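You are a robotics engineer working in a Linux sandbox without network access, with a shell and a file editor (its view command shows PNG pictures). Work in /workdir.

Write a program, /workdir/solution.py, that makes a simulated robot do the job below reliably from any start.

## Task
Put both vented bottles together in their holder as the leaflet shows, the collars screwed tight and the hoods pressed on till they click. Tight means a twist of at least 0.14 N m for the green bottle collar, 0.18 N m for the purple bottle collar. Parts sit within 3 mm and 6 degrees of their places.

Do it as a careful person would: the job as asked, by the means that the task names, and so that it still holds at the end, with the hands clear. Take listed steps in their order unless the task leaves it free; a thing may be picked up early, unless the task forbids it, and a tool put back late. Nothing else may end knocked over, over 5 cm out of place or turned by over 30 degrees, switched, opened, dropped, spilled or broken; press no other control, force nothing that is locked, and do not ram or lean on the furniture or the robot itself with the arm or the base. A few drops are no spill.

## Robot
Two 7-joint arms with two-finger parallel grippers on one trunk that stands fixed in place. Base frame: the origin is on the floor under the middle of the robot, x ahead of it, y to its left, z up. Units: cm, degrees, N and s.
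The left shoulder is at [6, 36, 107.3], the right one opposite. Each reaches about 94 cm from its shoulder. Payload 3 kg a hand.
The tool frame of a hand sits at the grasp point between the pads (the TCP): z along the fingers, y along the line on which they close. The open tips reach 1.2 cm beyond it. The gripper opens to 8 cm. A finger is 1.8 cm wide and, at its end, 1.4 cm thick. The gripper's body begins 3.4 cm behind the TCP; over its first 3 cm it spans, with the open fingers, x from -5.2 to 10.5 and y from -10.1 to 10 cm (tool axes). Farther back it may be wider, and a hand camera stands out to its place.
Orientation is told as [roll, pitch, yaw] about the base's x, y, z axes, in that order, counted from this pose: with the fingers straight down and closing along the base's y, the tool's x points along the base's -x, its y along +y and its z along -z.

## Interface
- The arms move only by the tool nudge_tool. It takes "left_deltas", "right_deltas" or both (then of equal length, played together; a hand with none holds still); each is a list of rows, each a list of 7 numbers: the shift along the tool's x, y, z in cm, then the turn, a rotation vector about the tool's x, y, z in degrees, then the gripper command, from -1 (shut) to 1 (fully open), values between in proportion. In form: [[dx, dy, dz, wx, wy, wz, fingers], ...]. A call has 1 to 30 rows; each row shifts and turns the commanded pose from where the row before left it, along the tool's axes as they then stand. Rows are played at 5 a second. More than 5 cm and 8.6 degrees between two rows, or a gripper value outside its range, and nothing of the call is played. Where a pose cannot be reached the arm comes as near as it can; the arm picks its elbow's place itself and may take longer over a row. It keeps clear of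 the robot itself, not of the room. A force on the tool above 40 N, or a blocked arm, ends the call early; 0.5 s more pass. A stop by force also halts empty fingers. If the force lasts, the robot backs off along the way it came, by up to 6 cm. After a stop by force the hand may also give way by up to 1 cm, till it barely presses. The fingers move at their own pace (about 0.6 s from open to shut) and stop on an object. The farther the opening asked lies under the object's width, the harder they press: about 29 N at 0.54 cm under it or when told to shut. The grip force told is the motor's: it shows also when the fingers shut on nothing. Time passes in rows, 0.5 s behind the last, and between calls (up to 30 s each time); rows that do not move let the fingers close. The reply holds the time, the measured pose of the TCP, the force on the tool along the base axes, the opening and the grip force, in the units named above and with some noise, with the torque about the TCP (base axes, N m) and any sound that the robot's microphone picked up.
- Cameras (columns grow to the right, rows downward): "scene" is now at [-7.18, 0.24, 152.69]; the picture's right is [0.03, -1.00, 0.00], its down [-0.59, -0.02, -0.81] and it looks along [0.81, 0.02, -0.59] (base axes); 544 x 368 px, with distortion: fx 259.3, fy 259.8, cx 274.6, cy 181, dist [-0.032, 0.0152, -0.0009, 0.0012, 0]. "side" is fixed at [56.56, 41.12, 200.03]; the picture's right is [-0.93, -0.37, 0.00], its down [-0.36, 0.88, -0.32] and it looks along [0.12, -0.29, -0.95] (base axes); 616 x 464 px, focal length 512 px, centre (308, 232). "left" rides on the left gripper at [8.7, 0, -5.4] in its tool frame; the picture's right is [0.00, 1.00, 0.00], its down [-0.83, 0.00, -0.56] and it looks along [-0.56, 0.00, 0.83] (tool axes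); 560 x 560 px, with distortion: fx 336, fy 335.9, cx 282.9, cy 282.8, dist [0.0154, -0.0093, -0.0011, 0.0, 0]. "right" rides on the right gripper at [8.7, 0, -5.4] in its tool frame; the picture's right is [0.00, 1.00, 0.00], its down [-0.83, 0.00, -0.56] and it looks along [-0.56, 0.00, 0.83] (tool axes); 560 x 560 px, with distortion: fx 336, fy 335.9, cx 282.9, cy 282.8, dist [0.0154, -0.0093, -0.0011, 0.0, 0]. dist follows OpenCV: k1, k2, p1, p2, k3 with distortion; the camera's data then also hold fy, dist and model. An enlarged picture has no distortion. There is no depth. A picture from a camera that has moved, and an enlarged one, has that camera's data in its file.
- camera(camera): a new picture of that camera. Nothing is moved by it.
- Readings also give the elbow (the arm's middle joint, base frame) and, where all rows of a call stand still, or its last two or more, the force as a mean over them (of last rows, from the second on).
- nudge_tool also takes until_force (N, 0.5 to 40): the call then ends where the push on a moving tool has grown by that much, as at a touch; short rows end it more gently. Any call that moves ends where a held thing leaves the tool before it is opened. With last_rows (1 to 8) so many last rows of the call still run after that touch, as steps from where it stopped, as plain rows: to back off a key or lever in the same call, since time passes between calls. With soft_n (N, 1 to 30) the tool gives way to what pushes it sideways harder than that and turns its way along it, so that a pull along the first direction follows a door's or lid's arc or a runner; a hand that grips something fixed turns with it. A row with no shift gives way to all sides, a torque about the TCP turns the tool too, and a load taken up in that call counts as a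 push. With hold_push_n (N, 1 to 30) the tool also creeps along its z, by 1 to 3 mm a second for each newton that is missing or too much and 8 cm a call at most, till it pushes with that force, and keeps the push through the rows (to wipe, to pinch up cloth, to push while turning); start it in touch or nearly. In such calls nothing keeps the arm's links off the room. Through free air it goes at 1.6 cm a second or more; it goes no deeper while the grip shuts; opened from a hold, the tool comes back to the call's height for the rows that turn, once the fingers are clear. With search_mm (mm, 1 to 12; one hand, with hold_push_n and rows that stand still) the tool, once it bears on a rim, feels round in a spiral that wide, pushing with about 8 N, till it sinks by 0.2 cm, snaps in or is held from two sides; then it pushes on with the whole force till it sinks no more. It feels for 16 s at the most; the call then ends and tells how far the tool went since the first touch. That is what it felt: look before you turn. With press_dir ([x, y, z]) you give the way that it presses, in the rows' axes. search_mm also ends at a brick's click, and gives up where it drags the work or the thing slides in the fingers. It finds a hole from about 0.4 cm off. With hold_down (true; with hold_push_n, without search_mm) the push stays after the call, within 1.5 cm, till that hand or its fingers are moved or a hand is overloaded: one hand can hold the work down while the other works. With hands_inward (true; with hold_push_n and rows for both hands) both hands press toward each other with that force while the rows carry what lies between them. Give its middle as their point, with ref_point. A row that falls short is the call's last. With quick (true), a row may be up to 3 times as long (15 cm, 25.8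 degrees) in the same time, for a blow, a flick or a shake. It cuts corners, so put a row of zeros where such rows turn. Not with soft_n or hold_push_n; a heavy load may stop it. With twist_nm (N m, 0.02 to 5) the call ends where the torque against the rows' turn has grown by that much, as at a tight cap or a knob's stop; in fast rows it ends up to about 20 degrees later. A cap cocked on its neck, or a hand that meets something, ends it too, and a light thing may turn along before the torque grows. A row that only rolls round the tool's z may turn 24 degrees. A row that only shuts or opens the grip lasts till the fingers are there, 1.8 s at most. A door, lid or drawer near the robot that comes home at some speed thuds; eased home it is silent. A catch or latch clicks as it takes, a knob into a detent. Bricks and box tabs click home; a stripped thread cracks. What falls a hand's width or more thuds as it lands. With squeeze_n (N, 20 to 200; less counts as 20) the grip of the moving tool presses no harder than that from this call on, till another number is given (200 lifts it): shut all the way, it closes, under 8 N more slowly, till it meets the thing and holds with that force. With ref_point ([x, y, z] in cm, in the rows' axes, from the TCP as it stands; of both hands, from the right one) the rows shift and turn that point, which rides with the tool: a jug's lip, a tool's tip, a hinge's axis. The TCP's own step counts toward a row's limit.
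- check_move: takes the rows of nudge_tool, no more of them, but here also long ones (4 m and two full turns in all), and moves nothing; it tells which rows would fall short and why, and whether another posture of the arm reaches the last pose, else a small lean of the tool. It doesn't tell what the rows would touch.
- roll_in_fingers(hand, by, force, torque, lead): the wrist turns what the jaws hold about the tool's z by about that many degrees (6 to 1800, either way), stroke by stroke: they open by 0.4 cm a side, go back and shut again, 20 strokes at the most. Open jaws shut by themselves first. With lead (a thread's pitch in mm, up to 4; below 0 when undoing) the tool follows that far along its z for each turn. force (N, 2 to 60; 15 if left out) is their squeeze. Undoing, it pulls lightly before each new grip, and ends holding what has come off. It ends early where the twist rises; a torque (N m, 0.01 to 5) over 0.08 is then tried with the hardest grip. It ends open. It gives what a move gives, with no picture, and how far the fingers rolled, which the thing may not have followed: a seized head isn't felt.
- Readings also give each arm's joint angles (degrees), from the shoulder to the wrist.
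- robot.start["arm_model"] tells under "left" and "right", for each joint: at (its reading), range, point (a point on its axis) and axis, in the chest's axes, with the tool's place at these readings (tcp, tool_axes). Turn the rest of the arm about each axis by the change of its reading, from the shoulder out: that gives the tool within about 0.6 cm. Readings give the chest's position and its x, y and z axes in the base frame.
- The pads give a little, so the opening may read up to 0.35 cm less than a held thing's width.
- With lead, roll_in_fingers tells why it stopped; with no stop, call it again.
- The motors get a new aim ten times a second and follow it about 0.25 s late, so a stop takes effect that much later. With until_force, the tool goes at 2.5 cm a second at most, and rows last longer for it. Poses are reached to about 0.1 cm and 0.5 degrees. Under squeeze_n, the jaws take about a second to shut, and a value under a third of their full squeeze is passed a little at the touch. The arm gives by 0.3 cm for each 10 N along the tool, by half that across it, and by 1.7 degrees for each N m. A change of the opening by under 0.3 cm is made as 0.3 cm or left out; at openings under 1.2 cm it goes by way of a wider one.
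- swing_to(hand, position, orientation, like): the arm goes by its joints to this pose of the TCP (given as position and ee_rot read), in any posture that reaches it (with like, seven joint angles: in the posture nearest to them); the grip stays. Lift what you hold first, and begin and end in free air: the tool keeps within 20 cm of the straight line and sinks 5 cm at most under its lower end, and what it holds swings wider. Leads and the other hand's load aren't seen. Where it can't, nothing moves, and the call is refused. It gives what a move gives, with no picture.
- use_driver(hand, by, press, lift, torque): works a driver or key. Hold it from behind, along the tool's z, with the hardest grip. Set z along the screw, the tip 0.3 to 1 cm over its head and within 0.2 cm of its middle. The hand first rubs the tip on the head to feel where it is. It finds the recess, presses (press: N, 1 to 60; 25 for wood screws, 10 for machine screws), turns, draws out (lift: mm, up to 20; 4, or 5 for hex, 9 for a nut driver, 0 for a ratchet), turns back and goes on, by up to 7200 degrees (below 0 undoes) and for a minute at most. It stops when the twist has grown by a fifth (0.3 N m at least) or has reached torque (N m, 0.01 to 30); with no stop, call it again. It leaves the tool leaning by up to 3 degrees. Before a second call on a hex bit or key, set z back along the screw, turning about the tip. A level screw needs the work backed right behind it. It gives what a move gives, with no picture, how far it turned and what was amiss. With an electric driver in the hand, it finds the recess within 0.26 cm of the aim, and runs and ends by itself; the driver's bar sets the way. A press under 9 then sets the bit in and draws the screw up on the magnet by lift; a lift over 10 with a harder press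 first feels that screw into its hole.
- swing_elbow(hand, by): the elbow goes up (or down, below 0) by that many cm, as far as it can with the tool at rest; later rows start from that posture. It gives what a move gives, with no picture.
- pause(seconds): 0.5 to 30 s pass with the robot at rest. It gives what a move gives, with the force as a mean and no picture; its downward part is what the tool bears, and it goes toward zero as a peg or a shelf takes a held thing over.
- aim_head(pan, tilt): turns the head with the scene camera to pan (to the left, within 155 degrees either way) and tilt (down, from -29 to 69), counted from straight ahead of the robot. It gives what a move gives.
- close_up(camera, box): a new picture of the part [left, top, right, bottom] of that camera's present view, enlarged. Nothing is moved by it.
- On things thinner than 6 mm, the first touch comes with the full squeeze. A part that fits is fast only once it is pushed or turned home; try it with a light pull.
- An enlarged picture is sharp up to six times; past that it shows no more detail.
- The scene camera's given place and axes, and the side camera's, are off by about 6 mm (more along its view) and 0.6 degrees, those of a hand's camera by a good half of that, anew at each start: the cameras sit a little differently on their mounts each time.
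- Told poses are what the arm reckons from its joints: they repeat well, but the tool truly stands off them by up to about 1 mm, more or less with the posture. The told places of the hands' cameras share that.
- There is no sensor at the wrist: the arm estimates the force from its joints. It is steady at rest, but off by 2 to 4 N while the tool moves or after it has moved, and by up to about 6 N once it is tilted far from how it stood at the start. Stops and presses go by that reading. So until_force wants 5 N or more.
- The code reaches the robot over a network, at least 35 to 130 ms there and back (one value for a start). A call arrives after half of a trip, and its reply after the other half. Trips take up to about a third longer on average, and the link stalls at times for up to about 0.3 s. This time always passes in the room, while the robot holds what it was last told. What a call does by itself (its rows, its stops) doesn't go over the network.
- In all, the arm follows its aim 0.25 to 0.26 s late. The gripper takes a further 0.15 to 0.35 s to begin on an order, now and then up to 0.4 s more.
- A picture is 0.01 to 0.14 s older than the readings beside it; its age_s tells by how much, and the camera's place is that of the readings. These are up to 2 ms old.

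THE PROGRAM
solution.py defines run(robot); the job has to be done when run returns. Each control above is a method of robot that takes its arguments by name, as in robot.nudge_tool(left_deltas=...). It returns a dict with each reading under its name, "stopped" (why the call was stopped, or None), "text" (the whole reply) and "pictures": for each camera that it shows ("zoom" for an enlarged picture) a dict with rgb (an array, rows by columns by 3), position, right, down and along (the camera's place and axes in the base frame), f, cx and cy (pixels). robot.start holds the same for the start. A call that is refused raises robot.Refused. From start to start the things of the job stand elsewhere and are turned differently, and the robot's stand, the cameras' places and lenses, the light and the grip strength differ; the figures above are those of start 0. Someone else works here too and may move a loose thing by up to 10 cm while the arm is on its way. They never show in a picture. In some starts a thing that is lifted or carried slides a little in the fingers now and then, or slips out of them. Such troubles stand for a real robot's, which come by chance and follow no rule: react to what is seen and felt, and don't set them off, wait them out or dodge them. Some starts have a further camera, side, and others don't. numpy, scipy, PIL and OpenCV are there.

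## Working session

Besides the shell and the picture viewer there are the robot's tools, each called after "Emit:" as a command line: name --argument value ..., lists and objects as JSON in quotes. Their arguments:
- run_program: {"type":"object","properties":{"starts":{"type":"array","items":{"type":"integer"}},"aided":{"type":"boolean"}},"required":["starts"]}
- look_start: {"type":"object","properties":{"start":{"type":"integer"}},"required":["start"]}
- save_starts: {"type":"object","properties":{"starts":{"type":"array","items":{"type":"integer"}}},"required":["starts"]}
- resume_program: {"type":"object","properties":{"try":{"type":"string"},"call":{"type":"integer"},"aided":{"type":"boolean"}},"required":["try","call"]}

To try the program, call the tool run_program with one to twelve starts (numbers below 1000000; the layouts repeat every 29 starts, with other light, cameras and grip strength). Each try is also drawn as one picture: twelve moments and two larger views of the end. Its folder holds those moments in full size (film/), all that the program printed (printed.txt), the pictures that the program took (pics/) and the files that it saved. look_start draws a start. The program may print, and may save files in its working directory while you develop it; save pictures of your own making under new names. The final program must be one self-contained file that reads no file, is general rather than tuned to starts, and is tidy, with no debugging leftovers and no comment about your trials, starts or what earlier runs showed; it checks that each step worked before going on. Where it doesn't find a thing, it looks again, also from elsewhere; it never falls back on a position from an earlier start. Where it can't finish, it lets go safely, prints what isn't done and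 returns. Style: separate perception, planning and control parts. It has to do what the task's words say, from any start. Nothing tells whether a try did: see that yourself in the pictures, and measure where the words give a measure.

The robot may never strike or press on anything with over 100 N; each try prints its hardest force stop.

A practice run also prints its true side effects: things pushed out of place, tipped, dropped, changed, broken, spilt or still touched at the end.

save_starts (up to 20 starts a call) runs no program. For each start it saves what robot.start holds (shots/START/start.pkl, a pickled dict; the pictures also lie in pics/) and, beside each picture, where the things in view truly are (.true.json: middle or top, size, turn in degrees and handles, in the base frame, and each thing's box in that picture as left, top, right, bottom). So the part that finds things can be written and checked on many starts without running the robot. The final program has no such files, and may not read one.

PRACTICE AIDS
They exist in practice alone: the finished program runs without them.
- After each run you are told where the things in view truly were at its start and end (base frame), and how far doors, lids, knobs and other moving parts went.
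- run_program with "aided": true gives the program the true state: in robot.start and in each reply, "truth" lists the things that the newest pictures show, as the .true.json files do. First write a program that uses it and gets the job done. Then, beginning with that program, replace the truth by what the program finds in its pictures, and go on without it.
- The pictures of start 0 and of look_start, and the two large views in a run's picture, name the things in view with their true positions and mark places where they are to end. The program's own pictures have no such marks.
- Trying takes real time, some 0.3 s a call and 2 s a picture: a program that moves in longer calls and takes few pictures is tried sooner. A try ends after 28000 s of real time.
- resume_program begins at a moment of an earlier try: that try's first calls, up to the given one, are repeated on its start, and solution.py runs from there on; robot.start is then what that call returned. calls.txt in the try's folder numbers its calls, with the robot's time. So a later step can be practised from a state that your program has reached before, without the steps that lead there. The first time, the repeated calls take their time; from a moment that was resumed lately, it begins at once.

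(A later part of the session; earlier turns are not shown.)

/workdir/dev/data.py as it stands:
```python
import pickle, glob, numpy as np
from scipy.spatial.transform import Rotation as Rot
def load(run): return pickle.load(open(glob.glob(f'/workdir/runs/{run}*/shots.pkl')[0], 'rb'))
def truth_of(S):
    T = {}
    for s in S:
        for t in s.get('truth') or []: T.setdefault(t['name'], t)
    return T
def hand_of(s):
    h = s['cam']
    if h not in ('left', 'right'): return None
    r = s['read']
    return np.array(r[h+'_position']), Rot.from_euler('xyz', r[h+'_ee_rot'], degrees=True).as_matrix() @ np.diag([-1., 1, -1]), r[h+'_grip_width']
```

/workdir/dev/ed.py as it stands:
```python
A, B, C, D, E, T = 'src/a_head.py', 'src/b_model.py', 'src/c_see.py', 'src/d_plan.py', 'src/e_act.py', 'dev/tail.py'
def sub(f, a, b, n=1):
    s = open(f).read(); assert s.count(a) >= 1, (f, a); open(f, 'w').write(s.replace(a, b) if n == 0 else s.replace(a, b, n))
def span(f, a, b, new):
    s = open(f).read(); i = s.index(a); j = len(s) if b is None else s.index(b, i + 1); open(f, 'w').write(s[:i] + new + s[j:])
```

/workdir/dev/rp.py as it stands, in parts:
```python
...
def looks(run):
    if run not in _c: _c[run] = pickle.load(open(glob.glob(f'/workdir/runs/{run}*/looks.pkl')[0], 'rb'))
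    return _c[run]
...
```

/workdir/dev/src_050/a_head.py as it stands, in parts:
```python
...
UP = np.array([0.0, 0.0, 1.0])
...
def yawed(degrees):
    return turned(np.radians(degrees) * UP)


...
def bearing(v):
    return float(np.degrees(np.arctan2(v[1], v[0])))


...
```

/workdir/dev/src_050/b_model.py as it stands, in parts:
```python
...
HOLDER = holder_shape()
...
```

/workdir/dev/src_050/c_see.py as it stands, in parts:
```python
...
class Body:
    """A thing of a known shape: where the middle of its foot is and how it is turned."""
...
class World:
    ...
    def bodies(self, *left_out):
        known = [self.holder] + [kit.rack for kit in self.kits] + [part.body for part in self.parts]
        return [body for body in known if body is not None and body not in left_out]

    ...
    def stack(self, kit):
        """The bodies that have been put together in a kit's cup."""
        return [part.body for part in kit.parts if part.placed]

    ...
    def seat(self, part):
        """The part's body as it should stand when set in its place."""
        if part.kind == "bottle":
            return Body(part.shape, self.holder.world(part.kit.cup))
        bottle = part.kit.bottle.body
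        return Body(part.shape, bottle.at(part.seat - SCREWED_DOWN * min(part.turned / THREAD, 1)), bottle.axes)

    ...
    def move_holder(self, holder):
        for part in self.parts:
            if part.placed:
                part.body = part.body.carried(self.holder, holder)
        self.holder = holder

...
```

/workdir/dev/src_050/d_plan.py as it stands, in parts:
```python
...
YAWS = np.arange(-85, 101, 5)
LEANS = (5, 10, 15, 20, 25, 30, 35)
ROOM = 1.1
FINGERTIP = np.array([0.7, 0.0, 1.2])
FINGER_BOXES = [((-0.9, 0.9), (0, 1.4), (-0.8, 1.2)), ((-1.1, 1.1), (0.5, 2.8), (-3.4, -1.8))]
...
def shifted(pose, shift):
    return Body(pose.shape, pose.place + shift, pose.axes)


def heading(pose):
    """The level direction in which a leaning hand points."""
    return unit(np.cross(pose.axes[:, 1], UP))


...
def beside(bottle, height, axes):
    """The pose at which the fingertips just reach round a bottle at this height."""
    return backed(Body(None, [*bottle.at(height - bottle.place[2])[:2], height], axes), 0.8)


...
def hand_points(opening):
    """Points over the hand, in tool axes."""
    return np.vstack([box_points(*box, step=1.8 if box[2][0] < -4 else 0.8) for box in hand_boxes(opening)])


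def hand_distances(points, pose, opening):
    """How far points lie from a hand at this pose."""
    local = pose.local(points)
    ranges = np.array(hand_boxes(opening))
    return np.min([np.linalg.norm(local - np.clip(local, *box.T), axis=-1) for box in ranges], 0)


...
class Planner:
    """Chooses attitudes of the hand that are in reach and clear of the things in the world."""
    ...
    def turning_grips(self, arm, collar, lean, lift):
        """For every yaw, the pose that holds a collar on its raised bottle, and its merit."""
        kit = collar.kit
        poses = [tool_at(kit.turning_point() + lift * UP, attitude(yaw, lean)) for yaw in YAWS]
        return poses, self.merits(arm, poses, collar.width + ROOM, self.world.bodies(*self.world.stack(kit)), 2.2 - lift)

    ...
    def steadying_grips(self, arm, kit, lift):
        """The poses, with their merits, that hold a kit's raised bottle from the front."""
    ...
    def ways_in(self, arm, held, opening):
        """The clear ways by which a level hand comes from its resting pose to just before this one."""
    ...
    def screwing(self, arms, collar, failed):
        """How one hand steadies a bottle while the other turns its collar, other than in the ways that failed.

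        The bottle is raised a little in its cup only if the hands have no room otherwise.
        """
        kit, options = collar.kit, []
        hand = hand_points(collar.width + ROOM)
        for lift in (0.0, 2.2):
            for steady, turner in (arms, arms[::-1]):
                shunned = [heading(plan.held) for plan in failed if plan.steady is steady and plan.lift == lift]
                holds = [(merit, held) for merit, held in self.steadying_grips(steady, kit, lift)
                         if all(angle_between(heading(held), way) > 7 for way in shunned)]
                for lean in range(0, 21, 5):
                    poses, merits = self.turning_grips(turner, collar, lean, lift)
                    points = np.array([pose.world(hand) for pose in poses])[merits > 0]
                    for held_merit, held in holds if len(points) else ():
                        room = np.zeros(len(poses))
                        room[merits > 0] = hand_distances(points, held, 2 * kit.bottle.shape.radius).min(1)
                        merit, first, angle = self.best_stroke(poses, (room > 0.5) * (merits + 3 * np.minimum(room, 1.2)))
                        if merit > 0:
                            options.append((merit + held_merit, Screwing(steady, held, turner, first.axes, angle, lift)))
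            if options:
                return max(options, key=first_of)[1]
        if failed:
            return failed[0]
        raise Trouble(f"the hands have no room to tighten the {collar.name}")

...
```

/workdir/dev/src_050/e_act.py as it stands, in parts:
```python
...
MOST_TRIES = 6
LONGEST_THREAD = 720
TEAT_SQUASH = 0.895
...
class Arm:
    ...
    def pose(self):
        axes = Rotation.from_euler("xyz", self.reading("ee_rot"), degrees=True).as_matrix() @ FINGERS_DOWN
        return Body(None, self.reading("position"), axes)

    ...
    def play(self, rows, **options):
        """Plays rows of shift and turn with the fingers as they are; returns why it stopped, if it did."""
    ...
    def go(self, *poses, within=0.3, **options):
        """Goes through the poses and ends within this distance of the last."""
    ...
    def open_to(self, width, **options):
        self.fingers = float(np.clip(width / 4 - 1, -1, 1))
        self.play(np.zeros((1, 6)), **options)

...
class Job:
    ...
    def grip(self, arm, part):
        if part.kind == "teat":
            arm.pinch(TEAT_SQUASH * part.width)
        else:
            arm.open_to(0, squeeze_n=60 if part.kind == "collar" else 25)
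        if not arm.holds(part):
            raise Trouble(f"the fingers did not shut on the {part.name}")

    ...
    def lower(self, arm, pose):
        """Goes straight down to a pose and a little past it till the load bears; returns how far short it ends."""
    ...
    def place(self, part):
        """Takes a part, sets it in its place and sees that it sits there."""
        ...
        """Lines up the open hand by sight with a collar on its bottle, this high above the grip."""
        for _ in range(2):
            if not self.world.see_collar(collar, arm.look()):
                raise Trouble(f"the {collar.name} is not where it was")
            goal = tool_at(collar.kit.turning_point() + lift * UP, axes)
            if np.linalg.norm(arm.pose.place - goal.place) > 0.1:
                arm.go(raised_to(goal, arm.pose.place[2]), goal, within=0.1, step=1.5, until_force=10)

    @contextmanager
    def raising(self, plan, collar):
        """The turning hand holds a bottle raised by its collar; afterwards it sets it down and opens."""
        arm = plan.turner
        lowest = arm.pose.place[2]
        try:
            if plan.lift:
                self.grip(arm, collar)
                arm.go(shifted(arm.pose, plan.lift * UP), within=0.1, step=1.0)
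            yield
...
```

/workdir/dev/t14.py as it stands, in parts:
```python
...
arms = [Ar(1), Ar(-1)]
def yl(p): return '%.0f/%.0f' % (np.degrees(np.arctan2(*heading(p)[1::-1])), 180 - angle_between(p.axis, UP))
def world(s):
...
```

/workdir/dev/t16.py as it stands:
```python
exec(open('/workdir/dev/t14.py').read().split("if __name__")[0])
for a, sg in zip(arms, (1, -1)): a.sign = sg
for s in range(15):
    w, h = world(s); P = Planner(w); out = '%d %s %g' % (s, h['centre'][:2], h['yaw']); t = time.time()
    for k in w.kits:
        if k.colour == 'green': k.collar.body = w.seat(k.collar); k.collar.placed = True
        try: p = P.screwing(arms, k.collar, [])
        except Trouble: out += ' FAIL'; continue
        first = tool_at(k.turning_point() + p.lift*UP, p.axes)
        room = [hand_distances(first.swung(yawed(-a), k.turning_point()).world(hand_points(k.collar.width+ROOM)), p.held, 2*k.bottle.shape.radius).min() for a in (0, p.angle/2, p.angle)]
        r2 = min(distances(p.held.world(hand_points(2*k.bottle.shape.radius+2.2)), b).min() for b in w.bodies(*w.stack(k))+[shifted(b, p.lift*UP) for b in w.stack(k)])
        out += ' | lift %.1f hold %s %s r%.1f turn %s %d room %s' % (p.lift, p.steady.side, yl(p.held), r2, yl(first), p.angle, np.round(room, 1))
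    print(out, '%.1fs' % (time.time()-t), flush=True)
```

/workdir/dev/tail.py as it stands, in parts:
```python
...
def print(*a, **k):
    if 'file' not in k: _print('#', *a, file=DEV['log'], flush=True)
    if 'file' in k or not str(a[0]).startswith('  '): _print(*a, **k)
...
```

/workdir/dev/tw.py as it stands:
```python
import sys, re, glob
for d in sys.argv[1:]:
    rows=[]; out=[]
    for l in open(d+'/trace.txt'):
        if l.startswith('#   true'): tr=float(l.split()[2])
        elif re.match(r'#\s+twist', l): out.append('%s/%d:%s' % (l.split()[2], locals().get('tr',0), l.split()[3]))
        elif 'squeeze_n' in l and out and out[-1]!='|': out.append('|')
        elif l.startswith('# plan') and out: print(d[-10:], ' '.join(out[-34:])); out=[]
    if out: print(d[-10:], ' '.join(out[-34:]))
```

View /workdir/runs/050_start71/film.png

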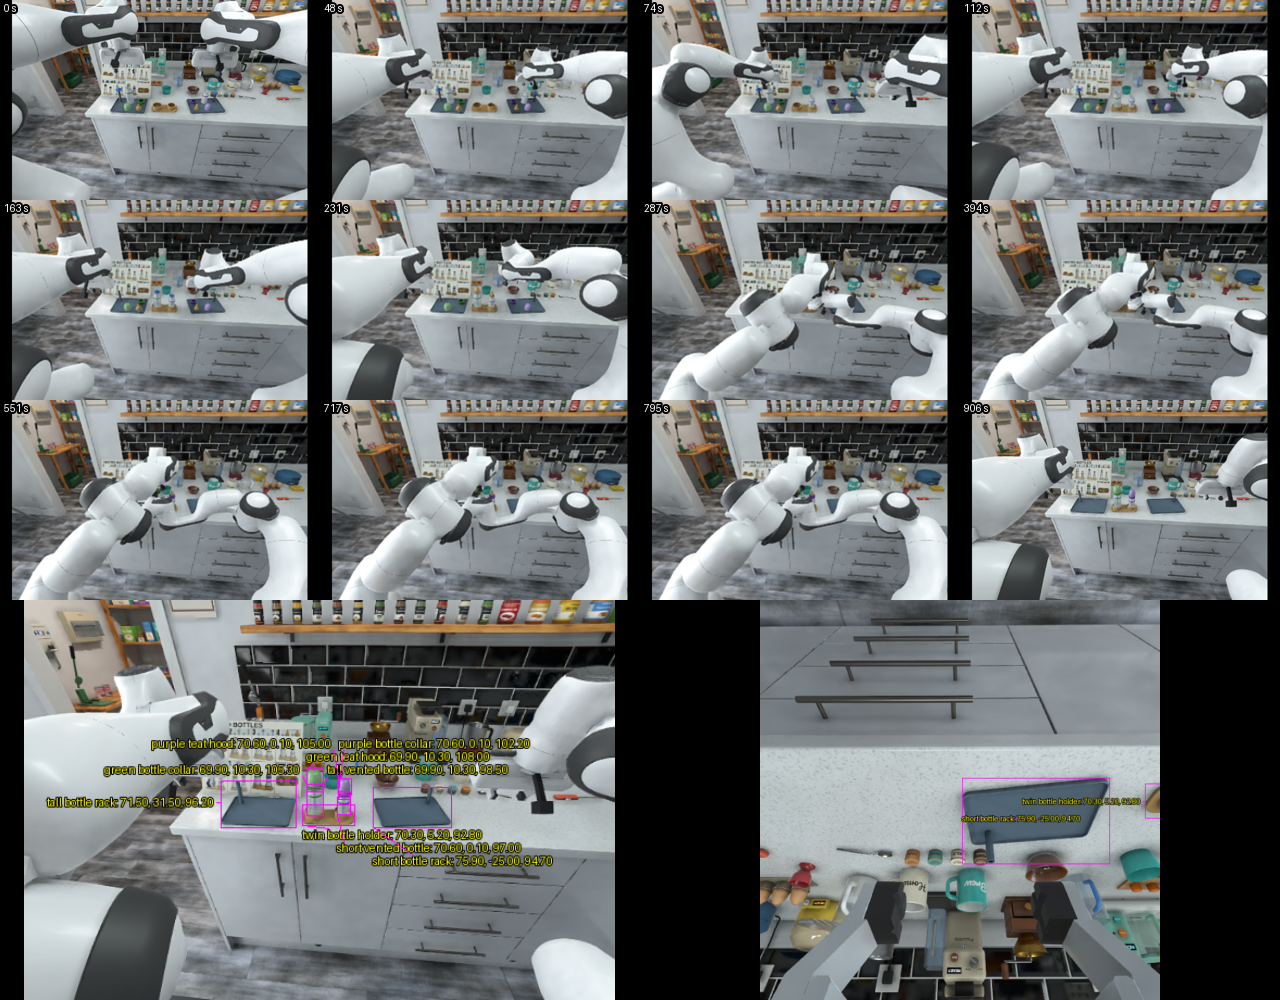

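```bash
cd /workdir && python - <<'EOF'
import pickle, cv2, numpy as np
L=pickle.load(open('runs/050_start71/looks.pkl','rb'))
ims=[]
for n in (36,309,311,318,323,325):
    n=min(L,key=lambda k:abs(k-n)); im=cv2.imdecode(L[n]['rgb'],1)[...,::-1]; print(n)
    ims.append(cv2.resize(im[130:430,130:430],(420,420)))
cv2.imwrite('dev/out/s.png',np.vstack([np.hstack(ims[:3]),np.hstack(ims[3:])]))
EOF
python dev/tw.py runs/050_start71 | cut -c1-600; sed -n '531,575p' runs/050_start71/trace.txt | cut -c1-150; grep -c . runs/050_start71/trace.txt; grep -E "^#    twist" runs/050_start71/trace.txt | tail -110 | awk '{printf "%s:%s ", $3,$4}'
```

```text
36
309
311
318
323
325
50_start71 562/0:0.12 564/0:0.14 566/0:0.09 568/0:0.09 | 571/0:0.13 573/0:0.09 574/0:0.12 576/0:0.10 578/0:-0.02 580/0:0.00 582/0:0.08 584/0:0.09 586/0:0.07 588/0:-0.05 590/0:-0.12 592/0:0.08 594/0:0.30 596/0:0.44 597/0:0.41 | 599/0:0.23 601/0:0.36 603/0:0.45 605/0:0.46 | 606/0:0.16 608/0:0.17 610/0:0.32 612/0:0.37 614/0:0.31 616/0:0.34 618/0:0.60 |
50_start71 728/0:0.06 730/0:0.07 732/0:0.20 734/0:0.13 736/0:0.08 738/0:0.11 740/0:0.04 742/0:0.13 744/0:0.05 746/0:0.17 | 748/0:0.23 749/0:0.24 752/0:0.20 754/0:0.10 756/0:0.03 758/0:-0.01 760/0:-0.01 762/0:0.05 764/0:0.05 766/0:0.14 768/0:0.06 770/0:0.07 772/0:0.04 774/0:0.14 776/0:0.04 778/0:0.12 780/0:0.05 782/0:0.34 | 783/0:0.46 | 784/0:0.58 |
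330 l 1 {'until_force': 10} [69.96, 10.33, 108.68] [ 0. -0. 30.] F [1.0, 1.5, -0.1] Tz 0.01 w 6.47 0.1 j -112 -44 112 79 40 82 31 
331 camera {'camera': 'left'}
     see_collar True   q 0.41 0.2s
332 l 3 {'until_force': 10} [69.79, 10.27, 106.59] [-0.  0. 30.] F [0.3, 1.9, -0.5] Tz 0.09 w 6.47 0.1 j -112 -43 114 82 40 79 31 
333 camera {'camera': 'left'}
     see_collar True   q 0.30 0.2s
334 l 2 {'until_force': 10} [69.89, 10.28, 106.58] [ 0. -0. 30.] F [0.1, 0.3, 0.1] Tz 0.06 w 6.47 0.0 j -112 -43 114 81 39 80 30 
335 check_move every row is in reach
336 r 19  [64.16, 10.85, 100.59] [ -0. -74.  -5.] F [-3.7, -1.2, -2.5] Tz 0.04 w 7.84 0.0 j -10 67 77 105 -144 90 108 
337 r 4 {'until_force': 8} [69.18, 10.31, 100.78] [  0. -74.  -5.] F [-2.9, -0.9, -3.1] Tz 0.11 w 7.84 0.0 j -9 69 75 98 -145 84 105 
338 r 1 {'until_force': 8} [69.04, 10.48, 100.66] [  0. -74.  -5.] F [-3.1, -2.2, -3.2] Tz 0.14 w 7.84 0.1 j -9 69 75 97 -145 84 105 
339 r 1 {'until_force': 8} [69.2, 10.33, 100.82] [ -0. -74.  -5.] F [-3.6, -1.2, -3.0] Tz -0.03 w 7.84 0.1 j -9 69 75 98 -145 83 104 
340 r 1 {'until_force': 8} [69.08, 10.41, 100.7] [ -0. -74.  -5.] F [-2.6, -0.3, -3.5] Tz -0.13 w 7.84 0.1 j -9 69 75 98 -145 83 105 
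341 r 1 {'squeeze_n': 40} [69.13, 10.42, 100.69] [ -0. -74.  -5.] F [-1.8, -2.0, -3.0] Tz -0.01 w 5.32 28.8 j -9 69 75 97 -145 84 105 
342 l 1  [69.89, 10.36, 106.56] [ 0. -0. 30.] F [-0.6, 0.8, -0.8] Tz -0.05 w 6.47 0.1 j -112 -43 114 81 39 79 30 
343 l 1  [69.89, 10.36, 106.56] [ 0. -0. 30.] F [-0.6, 0.8, -0.8] Tz -0.05 w 6.47 0.2 j -112 -43 114 81 39 79 30 
344 l 1 {'squeeze_n': 22} [69.89, 10.36, 106.56] [ 0. -0. 30.] F [-0.6, 0.8, -0.8] Tz -0.05 w 5.29 19.9 j -112 -43 114 81 39 79 30 
345 l 18 {'twist_nm': 0.45} [69.91, 10.28, 106.45] [  0.  -0. -45.] F [0.2, 0.3, 1.0] Tz -0.07 w 5.29 20.2 j -117 -37 124 82 31 75 -40 
346 l 1  [69.9, 10.32, 106.36] [  0.  -0. -45.] F [-0.4, 2.9, -2.4] Tz -0.03 w 6.5 0.0 j -117 -37 124 82 31 75 -40 
347 l 10  [69.89, 10.29, 106.57] [-0. -0. 30.] F [0.2, 2.0, -0.5] Tz -0.03 w 6.5 0.0 j -112 -43 113 82 40 79 30 
348 l 1 {'squeeze_n': 22} [69.87, 10.34, 106.59] [-0.  0. 30.] F [-1.0, 1.1, -1.7] Tz -0.1 w 5.49 20.2 j -112 -43 114 81 40 79 30 
349 l 18 {'twist_nm': 0.45} [69.93, 10.37, 106.47] [  0.   0. -45.] F [0.9, 1.8, 0.6] Tz -0.1 w 5.46 19.2 j -117 -37 124 82 30 76 -40 
350 l 1  [69.92, 10.36, 106.43] [  0.   0. -45.] F [0.6, 1.5, -1.7] Tz -0.1 w 6.47 0.0 j -117 -37 124 82 30 76 -40 
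351 l 10  [69.9, 10.3, 106.52] [ 0.  0. 30.] F [-2.0, -0.2, 1.1] Tz -0.08 w 6.47 0.0 j -112 -45 112 81 41 80 30 
352 l 1 {'squeeze_n': 22} [69.89, 10.3, 106.52] [ 0.  0. 30.] F [-0.9, 0.9, -0.1] Tz -0.1 w 5.35 20.0 j -112 -44 112 81 41 80 30 
353 l 18 {'twist_nm': 0.45} [69.93, 10.32, 106.35] [  0.   0. -45.] F [0.5, 0.7, 0.7] Tz 0.08 w 5.35 19.8 j -117 -37 125 82 30 75 -39 
354 l 1  [69.93, 10.32, 106.35] [  0.   0. -46.] F [-0.3, -0.2, 1.4] Tz 0.25 w 6.44 0.2 j -118 -37 125 82 30 75 -40 
355 l 10  [69.91, 10.28, 106.52] [-0.  0. 30.] F [0.4, 1.2, -1.4] Tz 0.06 w 6.44 0.1 j -112 -44 113 81 41 80 30 
356 l 1 {'squeeze_n': 22} [69.91, 10.3, 106.52] [-0.  0. 30.] F [0.4, 1.1, -1.3] Tz 0.05 w 5.29 20.2 j -112 -44 113 81 41 80 30 
357 l 18 {'twist_nm': 0.45} [69.88, 10.3, 106.46] [ -0.   0. -45.] F [0.6, 0.6, 2.1] Tz 0.08 w 5.29 20.7 j -118 -37 125 81 30 76 -39 
358 l 1  [69.85, 10.3, 106.36] [ -0.   0. -45.] F [1.1, -0.5, -0.4] Tz 0.13 w 6.5 0.0 j -118 -37 125 82 30 76 -39 
359 l 10  [69.93, 10.35, 106.65] [ 0. -0. 30.] F [0.3, 0.3, -0.1] Tz -0.15 w 6.5 0.0 j -112 -44 113 81 40 80 30 
360 l 1 {'squeeze_n': 22} [69.92, 10.37, 106.63] [ 0. -0. 30.] F [0.7, -1.2, -1.1] Tz -0.1 w 5.26 20.3 j -112 -44 113 81 40 80 30 
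361 l 18 {'twist_nm': 0.45} [69.88, 10.36, 106.56] [  0.  -0. -45.] F [1.8, -2.1, 2.7] Tz 0.01 w 5.26 19.8 j -117 -37 124 83 31 75 -40 
362 l 1  [69.9, 10.31, 106.57] [  0.  -0. -45.] F [0.9, 1.3, 0.6] Tz -0.05 w 6.47 0.1 j -117 -37 124 82 31 75 -40 
363 l 10  [69.86, 10.46, 106.48] [ 0.  0. 30.] F [0.4, 1.0, -1.4] Tz 0.03 w 6.47 0.1 j -111 -45 112 81 41 80 30 
364 l 1 {'squeeze_n': 22} [69.88, 10.42, 106.49] [ 0. -0. 30.] F [2.0, -0.6, 2.1] Tz 0.02 w 5.32 17.5 j -111 -45 112 81 41 80 30 
365 l 18 {'twist_nm': 0.45} [69.86, 10.36, 106.42] [  0.  -0. -45.] F [2.1, -1.0, 4.1] Tz 0.16 w 5.32 17.8 j -116 -38 123 83 32 75 -40 
366 l 1  [69.88, 10.31, 106.42] [  0.  -0. -45.] F [1.3, 2.0, 0.6] Tz 0.14 w 6.52 0.0 j -116 -38 123 82 32 75 -40 
367 l 10  [69.89, 10.45, 106.34] [ 0.  0. 30.] F [0.2, 1.4, 0.4] Tz 0.01 w 6.52 0.1 j -111 -45 111 81 42 80 29 
368 l 1  [69.91, 10.39, 106.58] [ 0.  0. 29.] F [0.5, 1.4, -0.7] Tz 0.05 w 6.52 0.0 j -111 -45 111 81 42 81 29 
369 l 1 {'squeeze_n': 22} [69.92, 10.36, 106.57] [ 0.  0. 29.] F [1.0, 1.5, -1.9] Tz 0.03 w 5.29 20.5 j -111 -45 111 81 42 81 29 
370 l 18 {'twist_nm': 0.45} [69.88, 10.35, 106.53] [  0.  -0. -46.] F [2.0, -0.4, 2.7] Tz 0.0 w 5.29 20.2 j -116 -38 121 82 33 76 -41 
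371 l 1  [69.86, 10.45, 106.4] [  0.  -0. -46.] F [1.4, 0.1, 1.4] Tz 0.01 w 6.5 0.1 j -116 -38 121 82 33 76 -41 
372 l 10  [70.01, 10.27, 106.64] [ 0.  0. 30.] F [0.2, 1.1, 0.3] Tz 0.09 w 6.5 0.1 j -112 -45 112 80 42 81 30 
964
567:0.08 570:0.03 572:0.06 574:0.09 576:0.02 578:0.07 579:0.05 582:0.09 584:0.08 586:0.17 588:0.16 589:-0.02 592:0.09 594:0.01 596:0.05 598:0.07 600:0.17 602:0.15 604:0.17 606:0.14 608:0.19 610:0.24 612:0.15 614:0.19 616:0.17 618:0.13 620:0.06 622:0.12 624:0.16 626:0.15 628:0.14 630:0.09 632:0.06 634:0.12 636:0.06 638:0.06 640:0.07 642:0.08 644:0.04 646:0.08 648:0.05 650:0.03 652:0.08 654:0.10 656:0.09 658:0.08 660:0.09 662:0.03 664:0.06 666:0.01 668:0.12 670:0.08 672:0.07 674:-0.00 676:-0.02 678:0.05 680:-0.01 682:0.02 684:-0.04 686:0.02 688:0.02 690:0.10 692:0.07 694:0.08 696:0.09 698:0.07 700:0.09 702:-0.00 704:0.06 706:0.05 708:0.02 710:0.03 712:0.02 714:0.06 716:0.06 718:0.01 720:0.05 722:0.08 724:0.06 726:0.05 728:0.06 730:0.07 732:0.20 734:0.13 736:0.08 738:0.11 740:0.04 742:0.13 744:0.05 746:0.17 748:0.23 749:0.24 752:0.20 754:0.10 756:0.03 758:-0.01 760:-0.01 762:0.05 764:0.05 766:0.14 768:0.06 770:0.07 772:0.04 774:0.14 776:0.04 778:0.12 780:0.05 782:0.34 783:0.46 784:0.58 
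```

View /workdir/dev/out/s.png

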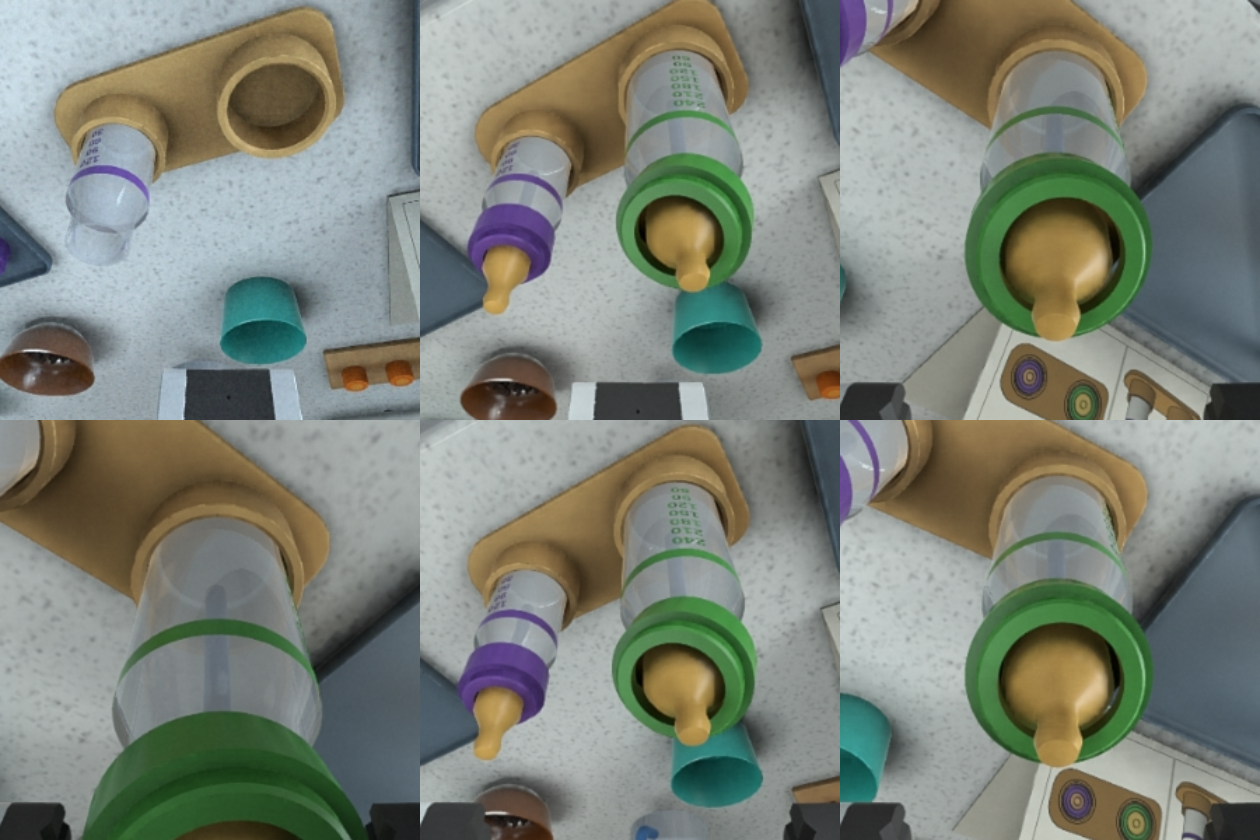

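```bash
cd /workdir && cat > dev/t21.py <<'EOF'
exec(open('/workdir/dev/t14.py').read().split("if __name__")[0])
for a, sg in zip(arms, (1, -1)): a.sign = sg
import itertools
part = int(sys.argv[1])
for yaw in (-62, -75, -90, -108)[part::2]:
  for y in (-2, 5):
    out = 'yaw %d y %d:' % (yaw, y)
    for x in (68, 73, 77, 79, 81):
        w, h = world(6); w.move_holder(Body(HOLDER, [x, y, 91], yawed(yaw))); P = Planner(w); out += ' | %d' % x
        for k in w.kits:
            if k.colour == 'green': k.collar.body = w.seat(k.collar); k.collar.placed = True
            try: p = P.screwing(arms, k.collar, [])
            except Trouble: out += ' FAIL'; continue
            held = beside(k.bottle.body, p.held.place[2], p.held.axes)
            n = len(list(P.ways_in(p.steady, held, 2*(k.bottle.shape.radius+ROOM))))
            out += ' %s%.0f/%d/%g%s' % (p.steady.side, bearing(heading(p.held)), p.angle, p.lift, '' if n > 1 else '(ways %d)' % n)
    print(out, flush=True)
EOF
cat dev/lib.py | head -8; (python dev/t21.py 0 & python dev/t21.py 1; wait)
```

```text
import sys, glob, os
sys.path.insert(0, '/workdir/dev')
from data import *
for f in sorted(glob.glob('/workdir/src/[a-d]_*.py')): exec(compile(open(f).read(), f, 'exec'))
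np.set_printoptions(precision=2, suppress=True, linewidth=170)
def draw(view, outlines, k=2, box=None):
    im = cv2.resize(view.rgb, None, fx=k, fy=k, interpolation=cv2.INTER_CUBIC)
    for o in outlines:
yaw -75 y -2: | 68 R50/25/0 L-25/75/0 | 73 L20/20/2.2 R15/75/0 | 77 L20/20/2.2 R-15/65/0 | 79 L15/20/2.2 R-15/55/0 | 81 FAIL R15/20/0
yaw -62 y -2: | 68 R50/15/0 L-25/75/0 | 73 L25/20/2.2 R25/75/0 | 77 L25/15/2.2 R0/65/0 | 79 FAIL R-15/55/0 | 81 FAIL R-15/55/0
yaw -75 y 5: | 68 R55/30/0 R15/75/0 | 73 R55/30/0 R15/75/0 | 77 L15/20/2.2 R15/75/0 | 79 FAIL R5/65/0 | 81 FAIL R-10/55/0
yaw -62 y 5: | 68 R60/20/0 R25/75/0 | 73 R30/15/2.2 R25/75/0 | 77 FAIL R25/75/0 | 79 FAIL R-5/70/0 | 81 FAIL R-10/65/0
yaw -108 y -2: | 68 R35/50/0 L-20/65/0 | 73 L20/25/0 R-20/65/0 | 77 L25/35/0 R-20/65/0 | 79 L20/30/0 R-15/15/0 | 81 L15/40/2.2 R-15/35/2.2
yaw -90 y -2: | 68 R50/45/0 L-25/75/0 | 73 L20/15/0 R0/75/0 | 77 L25/15/0 R-15/55/0 | 79 L15/20/2.2 R-15/55/0 | 81 L10/30/2.2 R0/15/0
yaw -108 y 5: | 68 R35/50/0 R-20/70/0 | 73 R35/50/0 R-20/70/0 | 77 L25/50/2.2 R-15/65/0 | 79 L30/65/2.2 R-15/55/0 | 81 R65/15/2.2 R-20/15/0
yaw -90 y 5: | 68 R55/50/0 R0/75/0 | 73 R55/50/0 R0/75/0 | 77 L25/35/2.2 R-15/70/0 | 79 L0/15/2.2 R-10/60/0 | 81 FAIL R-5/45/0
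```

```bash
cd /workdir && cat > dev/t22.py <<'EOF'
exec(open('/workdir/dev/t14.py').read().split("if __name__")[0])
for a, sg in zip(arms, (1, -1)): a.sign = sg
cases = [(79,-2,-62),(81,-2,-62),(79,5,-75),(77,5,-62),(79,5,-62),(81,5,-62),(81,5,-90),(78.6,2.3,-91),(78.8,1.5,-74),(81,-2,-75)][int(sys.argv[1])::2]
for x,y,yaw in cases:
    w, h = world(6); w.move_holder(Body(HOLDER, [x, y, 91], yawed(yaw))); P = Planner(w); kit = w.kits[0]; collar = kit.collar
    hand = hand_points(collar.width + ROOM); out = '%g %g %g:' % (x, y, yaw)
    for lift in (2.2, 2.6, 3.6, 4.5):
        best = (0, '')
        for steady, turner in (arms, arms[::-1]):
            holds = P.steadying_grips(steady, kit, lift)
            for lean in range(0, 22, 3):
                poses, merits = P.turning_grips(turner, collar, lean, lift)
                if merits.max() < 0: continue
                pts = np.array([p.world(hand) for p in poses])[merits > 0]
                for hm, held in holds:
                    room = np.zeros(len(poses)); room[merits > 0] = hand_distances(pts, held, 4.6).min(1)
                    m = np.min([room[i:len(room)-3+i] for i in range(4)], 0); i = m.argmax()
                    if m[i] > best[0]: best = (m[i], '%s%s t%d/%d' % (steady.side, yl(held), YAWS[i+3], lean))
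        out += ' | %g: %.1f %s' % (lift, *best)
    print(out, flush=True)
EOF
(python dev/t22.py 0 & python dev/t22.py 1; wait)
```

```text
79 -2 -62: | 2.2: 0.3 L25/74 t0/12 | 2.6: 0.7 L25/74 t0/12 | 3.6: 2.1 L25/74 t30/9 | 4.5: 2.7 L25/74 t30/9
81 -2 -62: | 2.2: 0.3 L25/74 t65/21 | 2.6: 0.3 L25/74 t-5/21 | 3.6: 0.9 L25/74 t35/15 | 4.5: 1.8 L25/74 t35/15
79 5 -75: | 2.2: 0.3 L20/74 t60/21 | 2.6: 0.5 R15/74 t-15/15 | 3.6: 1.0 L10/74 t45/15 | 4.5: 1.8 L10/74 t15/15
77 5 -62: | 2.2: 0.3 R25/74 t0/12 | 2.6: 0.7 R25/74 t0/12 | 3.6: 1.5 L30/74 t25/12 | 4.5: 2.4 L30/74 t30/12
81 5 -62: | 2.2: 0.0  | 2.6: 0.0  | 3.6: 0.1 R25/74 t-15/21 | 4.5: 0.3 R25/74 t-15/21
79 5 -62: | 2.2: 0.3 R25/74 t0/18 | 2.6: 0.4 R30/74 t0/18 | 3.6: 0.7 R30/74 t0/18 | 4.5: 1.3 R25/74 t5/18
81 5 -90: | 2.2: 0.3 L20/74 t60/21 | 2.6: 0.5 L-5/74 t40/15 | 3.6: 1.0 L5/74 t40/15 | 4.5: 1.8 L10/74 t30/15
78.6 2.3 -91: | 2.2: 1.3 L10/74 t30/6 | 2.6: 1.7 L10/74 t30/6 | 3.6: 2.6 L20/74 t30/6 | 4.5: 2.7 L-5/74 t5/9
78.8 1.5 -74: | 2.2: 0.3 L20/74 t60/12 | 2.6: 0.7 L20/74 t60/12 | 3.6: 1.5 L20/74 t5/12 | 4.5: 2.4 L25/74 t25/12
81 -2 -75: | 2.2: 0.3 L20/74 t60/21 | 2.6: 0.6 L10/74 t45/12 | 3.6: 1.5 L10/74 t40/12 | 4.5: 2.4 L10/74 t10/12
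```

```bash
cd /workdir && python - <<'EOF'
exec(open('dev/ed.py').read())
sub(D, "        for lift in (0.0, 2.2):", "        for lift in LIFTS:")
sub(D, "                for lean in range(0, 21, 5):", "                for lean in (0, 3, 5, 7, 9, 11, 13, 16, 20):")
sub(D, "ROOM = 1.1\n", "LIFTS = (0.0, 2.2, 3.8)\nROOM = 1.1\n")
sub(D, "self.world.bodies(*self.world.stack(kit)), 2.2 - lift)", "self.world.bodies(*self.world.stack(kit)), max(2.2 - lift, 0))")
sub(D, "The bottle is raised a little in its cup only if the hands have no room otherwise.", "The bottle is raised in its cup only as far as the hands need for room.")
sub(E, "LONGEST_THREAD = 720", "LONGEST_THREAD = 900")
span(E, "    @contextmanager\n    def raising", "    @contextmanager\n    def steadying", '''    def set_back(self, arm, height):
        """Lowers a raised bottle into its cup till the tool is at this height, feeling for the cup if it lands on the rim."""
        for _ in range(3):
            if self.lower(arm, shifted(arm.pose, (height - arm.pose.place[2]) * UP)) < 1.0:
                return
            arm.play(np.zeros((2, 6)), hold_push_n=8, search_mm=8, press_dir=(-UP @ arm.pose.axes).tolist())

    @contextmanager
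    def raising(self, plan, collar):
        """The turning hand holds a bottle raised by its collar; afterwards it sets it down and opens."""
        arm = plan.turner
        lowest = arm.pose.place[2]
        try:
            if plan.lift:
                self.grip(arm, collar)
                arm.go(shifted(arm.pose, plan.lift * UP), within=0.1, step=1.0)
            yield
        finally:
            if plan.lift and arm.holds(collar):
                self.set_back(arm, lowest)
            arm.open_to(collar.width + ROOM)

''')
EOF
(python dev/t21.py 0 & python dev/t21.py 1; wait); python dev/t16.py | cut -c1-100; grep -n "sits purple collar" -B2 runs/049_start32/trace.txt | head -3
```

```text
yaw -75 y -2: | 68 R50/25/0 L-25/75/0 | 73 L20/20/2.2 R15/75/0 | 77 L20/15/2.2 R-25/70/0 | 79 L15/15/2.2 R-25/60/0 | 81 L15/20/3.8 R-5/35/0
yaw -62 y -2: | 68 R50/15/0 L-25/75/0 | 73 L25/15/2.2 R25/75/0 | 77 L25/15/2.2 R-25/70/0 | 79 L25/75/3.8 R-25/60/0 | 81 L25/20/3.8 R-25/60/0
yaw -75 y 5: | 68 R55/30/0 R15/75/0 | 73 R55/30/0 R15/75/0 | 77 R15/15/2.2 R15/75/0 | 79 R20/15/3.8 R-15/70/0 | 81 R20/15/3.8 R-10/60/0
yaw -62 y 5: | 68 R60/20/0 R25/75/0 | 73 R30/15/2.2 R25/75/0 | 77 R30/15/3.8 R25/75/0 | 79 R30/15/3.8 R15/70/0 | 81 FAIL R-15/60/0
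yaw -108 y -2: | 68 R35/50/0 L-20/65/0 | 73 L20/25/0 R-20/70/0 | 77 L25/35/0 R-20/65/0 | 79 L20/30/0 R-25/25/0 | 81 L15/40/2.2 R-15/35/2.2
yaw -90 y -2: | 68 R50/45/0 L-25/75/0 | 73 L20/15/0 R0/75/0 | 77 L25/15/0 R-25/60/0 | 79 L15/20/2.2 R-20/65/0 | 81 L10/20/2.2 R-5/45/2.2
yaw -108 y 5: | 68 R35/50/0 R-20/70/0 | 73 R35/50/0 R-20/70/0 | 77 L25/50/2.2 R-15/65/0 | 79 L25/45/2.2 R-15/55/0 | 81 R65/15/2.2 R-15/40/0
yaw -90 y 5: | 68 R55/50/0 R0/75/0 | 73 R55/50/0 R0/75/0 | 77 L25/30/2.2 R0/70/0 | 79 L30/50/3.8 R-10/65/0 | 81 L0/15/3.8 R-10/50/0
0 [75.0, 1.8] -65 | lift 2.2 hold L 25/74 r1.0 turn 60/7 15 room [1.  1.3 1.2] | lift 0.0 hold R 25/
1 [76.9, 2.7] -85 | lift 2.2 hold L 20/74 r1.1 turn 50/7 20 room [1.2 1.2 1.1] | lift 0.0 hold R -5/
2 [73.3, 3.1] -98 | lift 0.0 hold L 25/69 r1.1 turn 50/0 25 room [0.7 0.6 0.6] | lift 0.0 hold R -10
3 [78.8, 1.5] -74 | lift 3.8 hold L 25/74 r1.1 turn 60/16 30 room [1.3 1.  0.9] | lift 0.0 hold R -1
4 [78.1, 4.7] -87 | lift 2.2 hold L 15/74 r1.1 turn 50/9 25 room [0.9 0.8 0.7] | lift 0.0 hold R -5/
5 [74.4, 2.9] -92 | lift 0.0 hold L 25/69 r1.1 turn 50/0 20 room [0.7 0.6 0.6] | lift 0.0 hold R -5/
6 [78.6, 2.3] -91 | lift 2.2 hold L 25/74 r1.1 turn 55/7 35 room [1.2 1.1 1.1] | lift 0.0 hold R -15
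7 [76.6, 4.2] -103 | lift 2.2 hold L 25/74 r1.1 turn 55/7 45 room [1.2 1.1 1.1] | lift 0.0 hold R -1
8 [70.1, 4.4] -84 | lift 0.0 hold R 40/69 r1.1 turn 65/0 25 room [0.7 0.6 0.6] | lift 0.0 hold R 5/7
9 [78.6, 2.8] -99 | lift 2.2 hold L 20/74 r1.1 turn 50/7 35 room [1.2 1.1 1.1] | lift 0.0 hold R -20
10 [71.3, -1.0] -92 | lift 0.0 hold L 20/69 r1.1 turn 45/0 15 room [0.7 0.6 0.6] | lift 0.0 hold R -
11 [72.0, 3.4] -95 | lift 0.0 hold R 45/69 r1.0 turn 70/0 45 room [0.7 0.6 0.6] | lift 0.0 hold R -5
12 [76.1, 2.2] -87 | lift 2.2 hold L 25/74 r1.1 turn 55/7 30 room [1.2 1.1 1.1] | lift 0.0 hold R 0/
13 [70.3, 5.2] -86 | lift 0.0 hold R 55/69 r1.1 turn 80/0 45 room [0.7 0.6 0.6] | lift 0.0 hold R 5/
14 [69.2, 4.4] -101 | lift 0.0 hold R 40/69 r1.1 turn 65/0 45 room [0.7 0.6 0.6] | lift 0.0 hold R -
```

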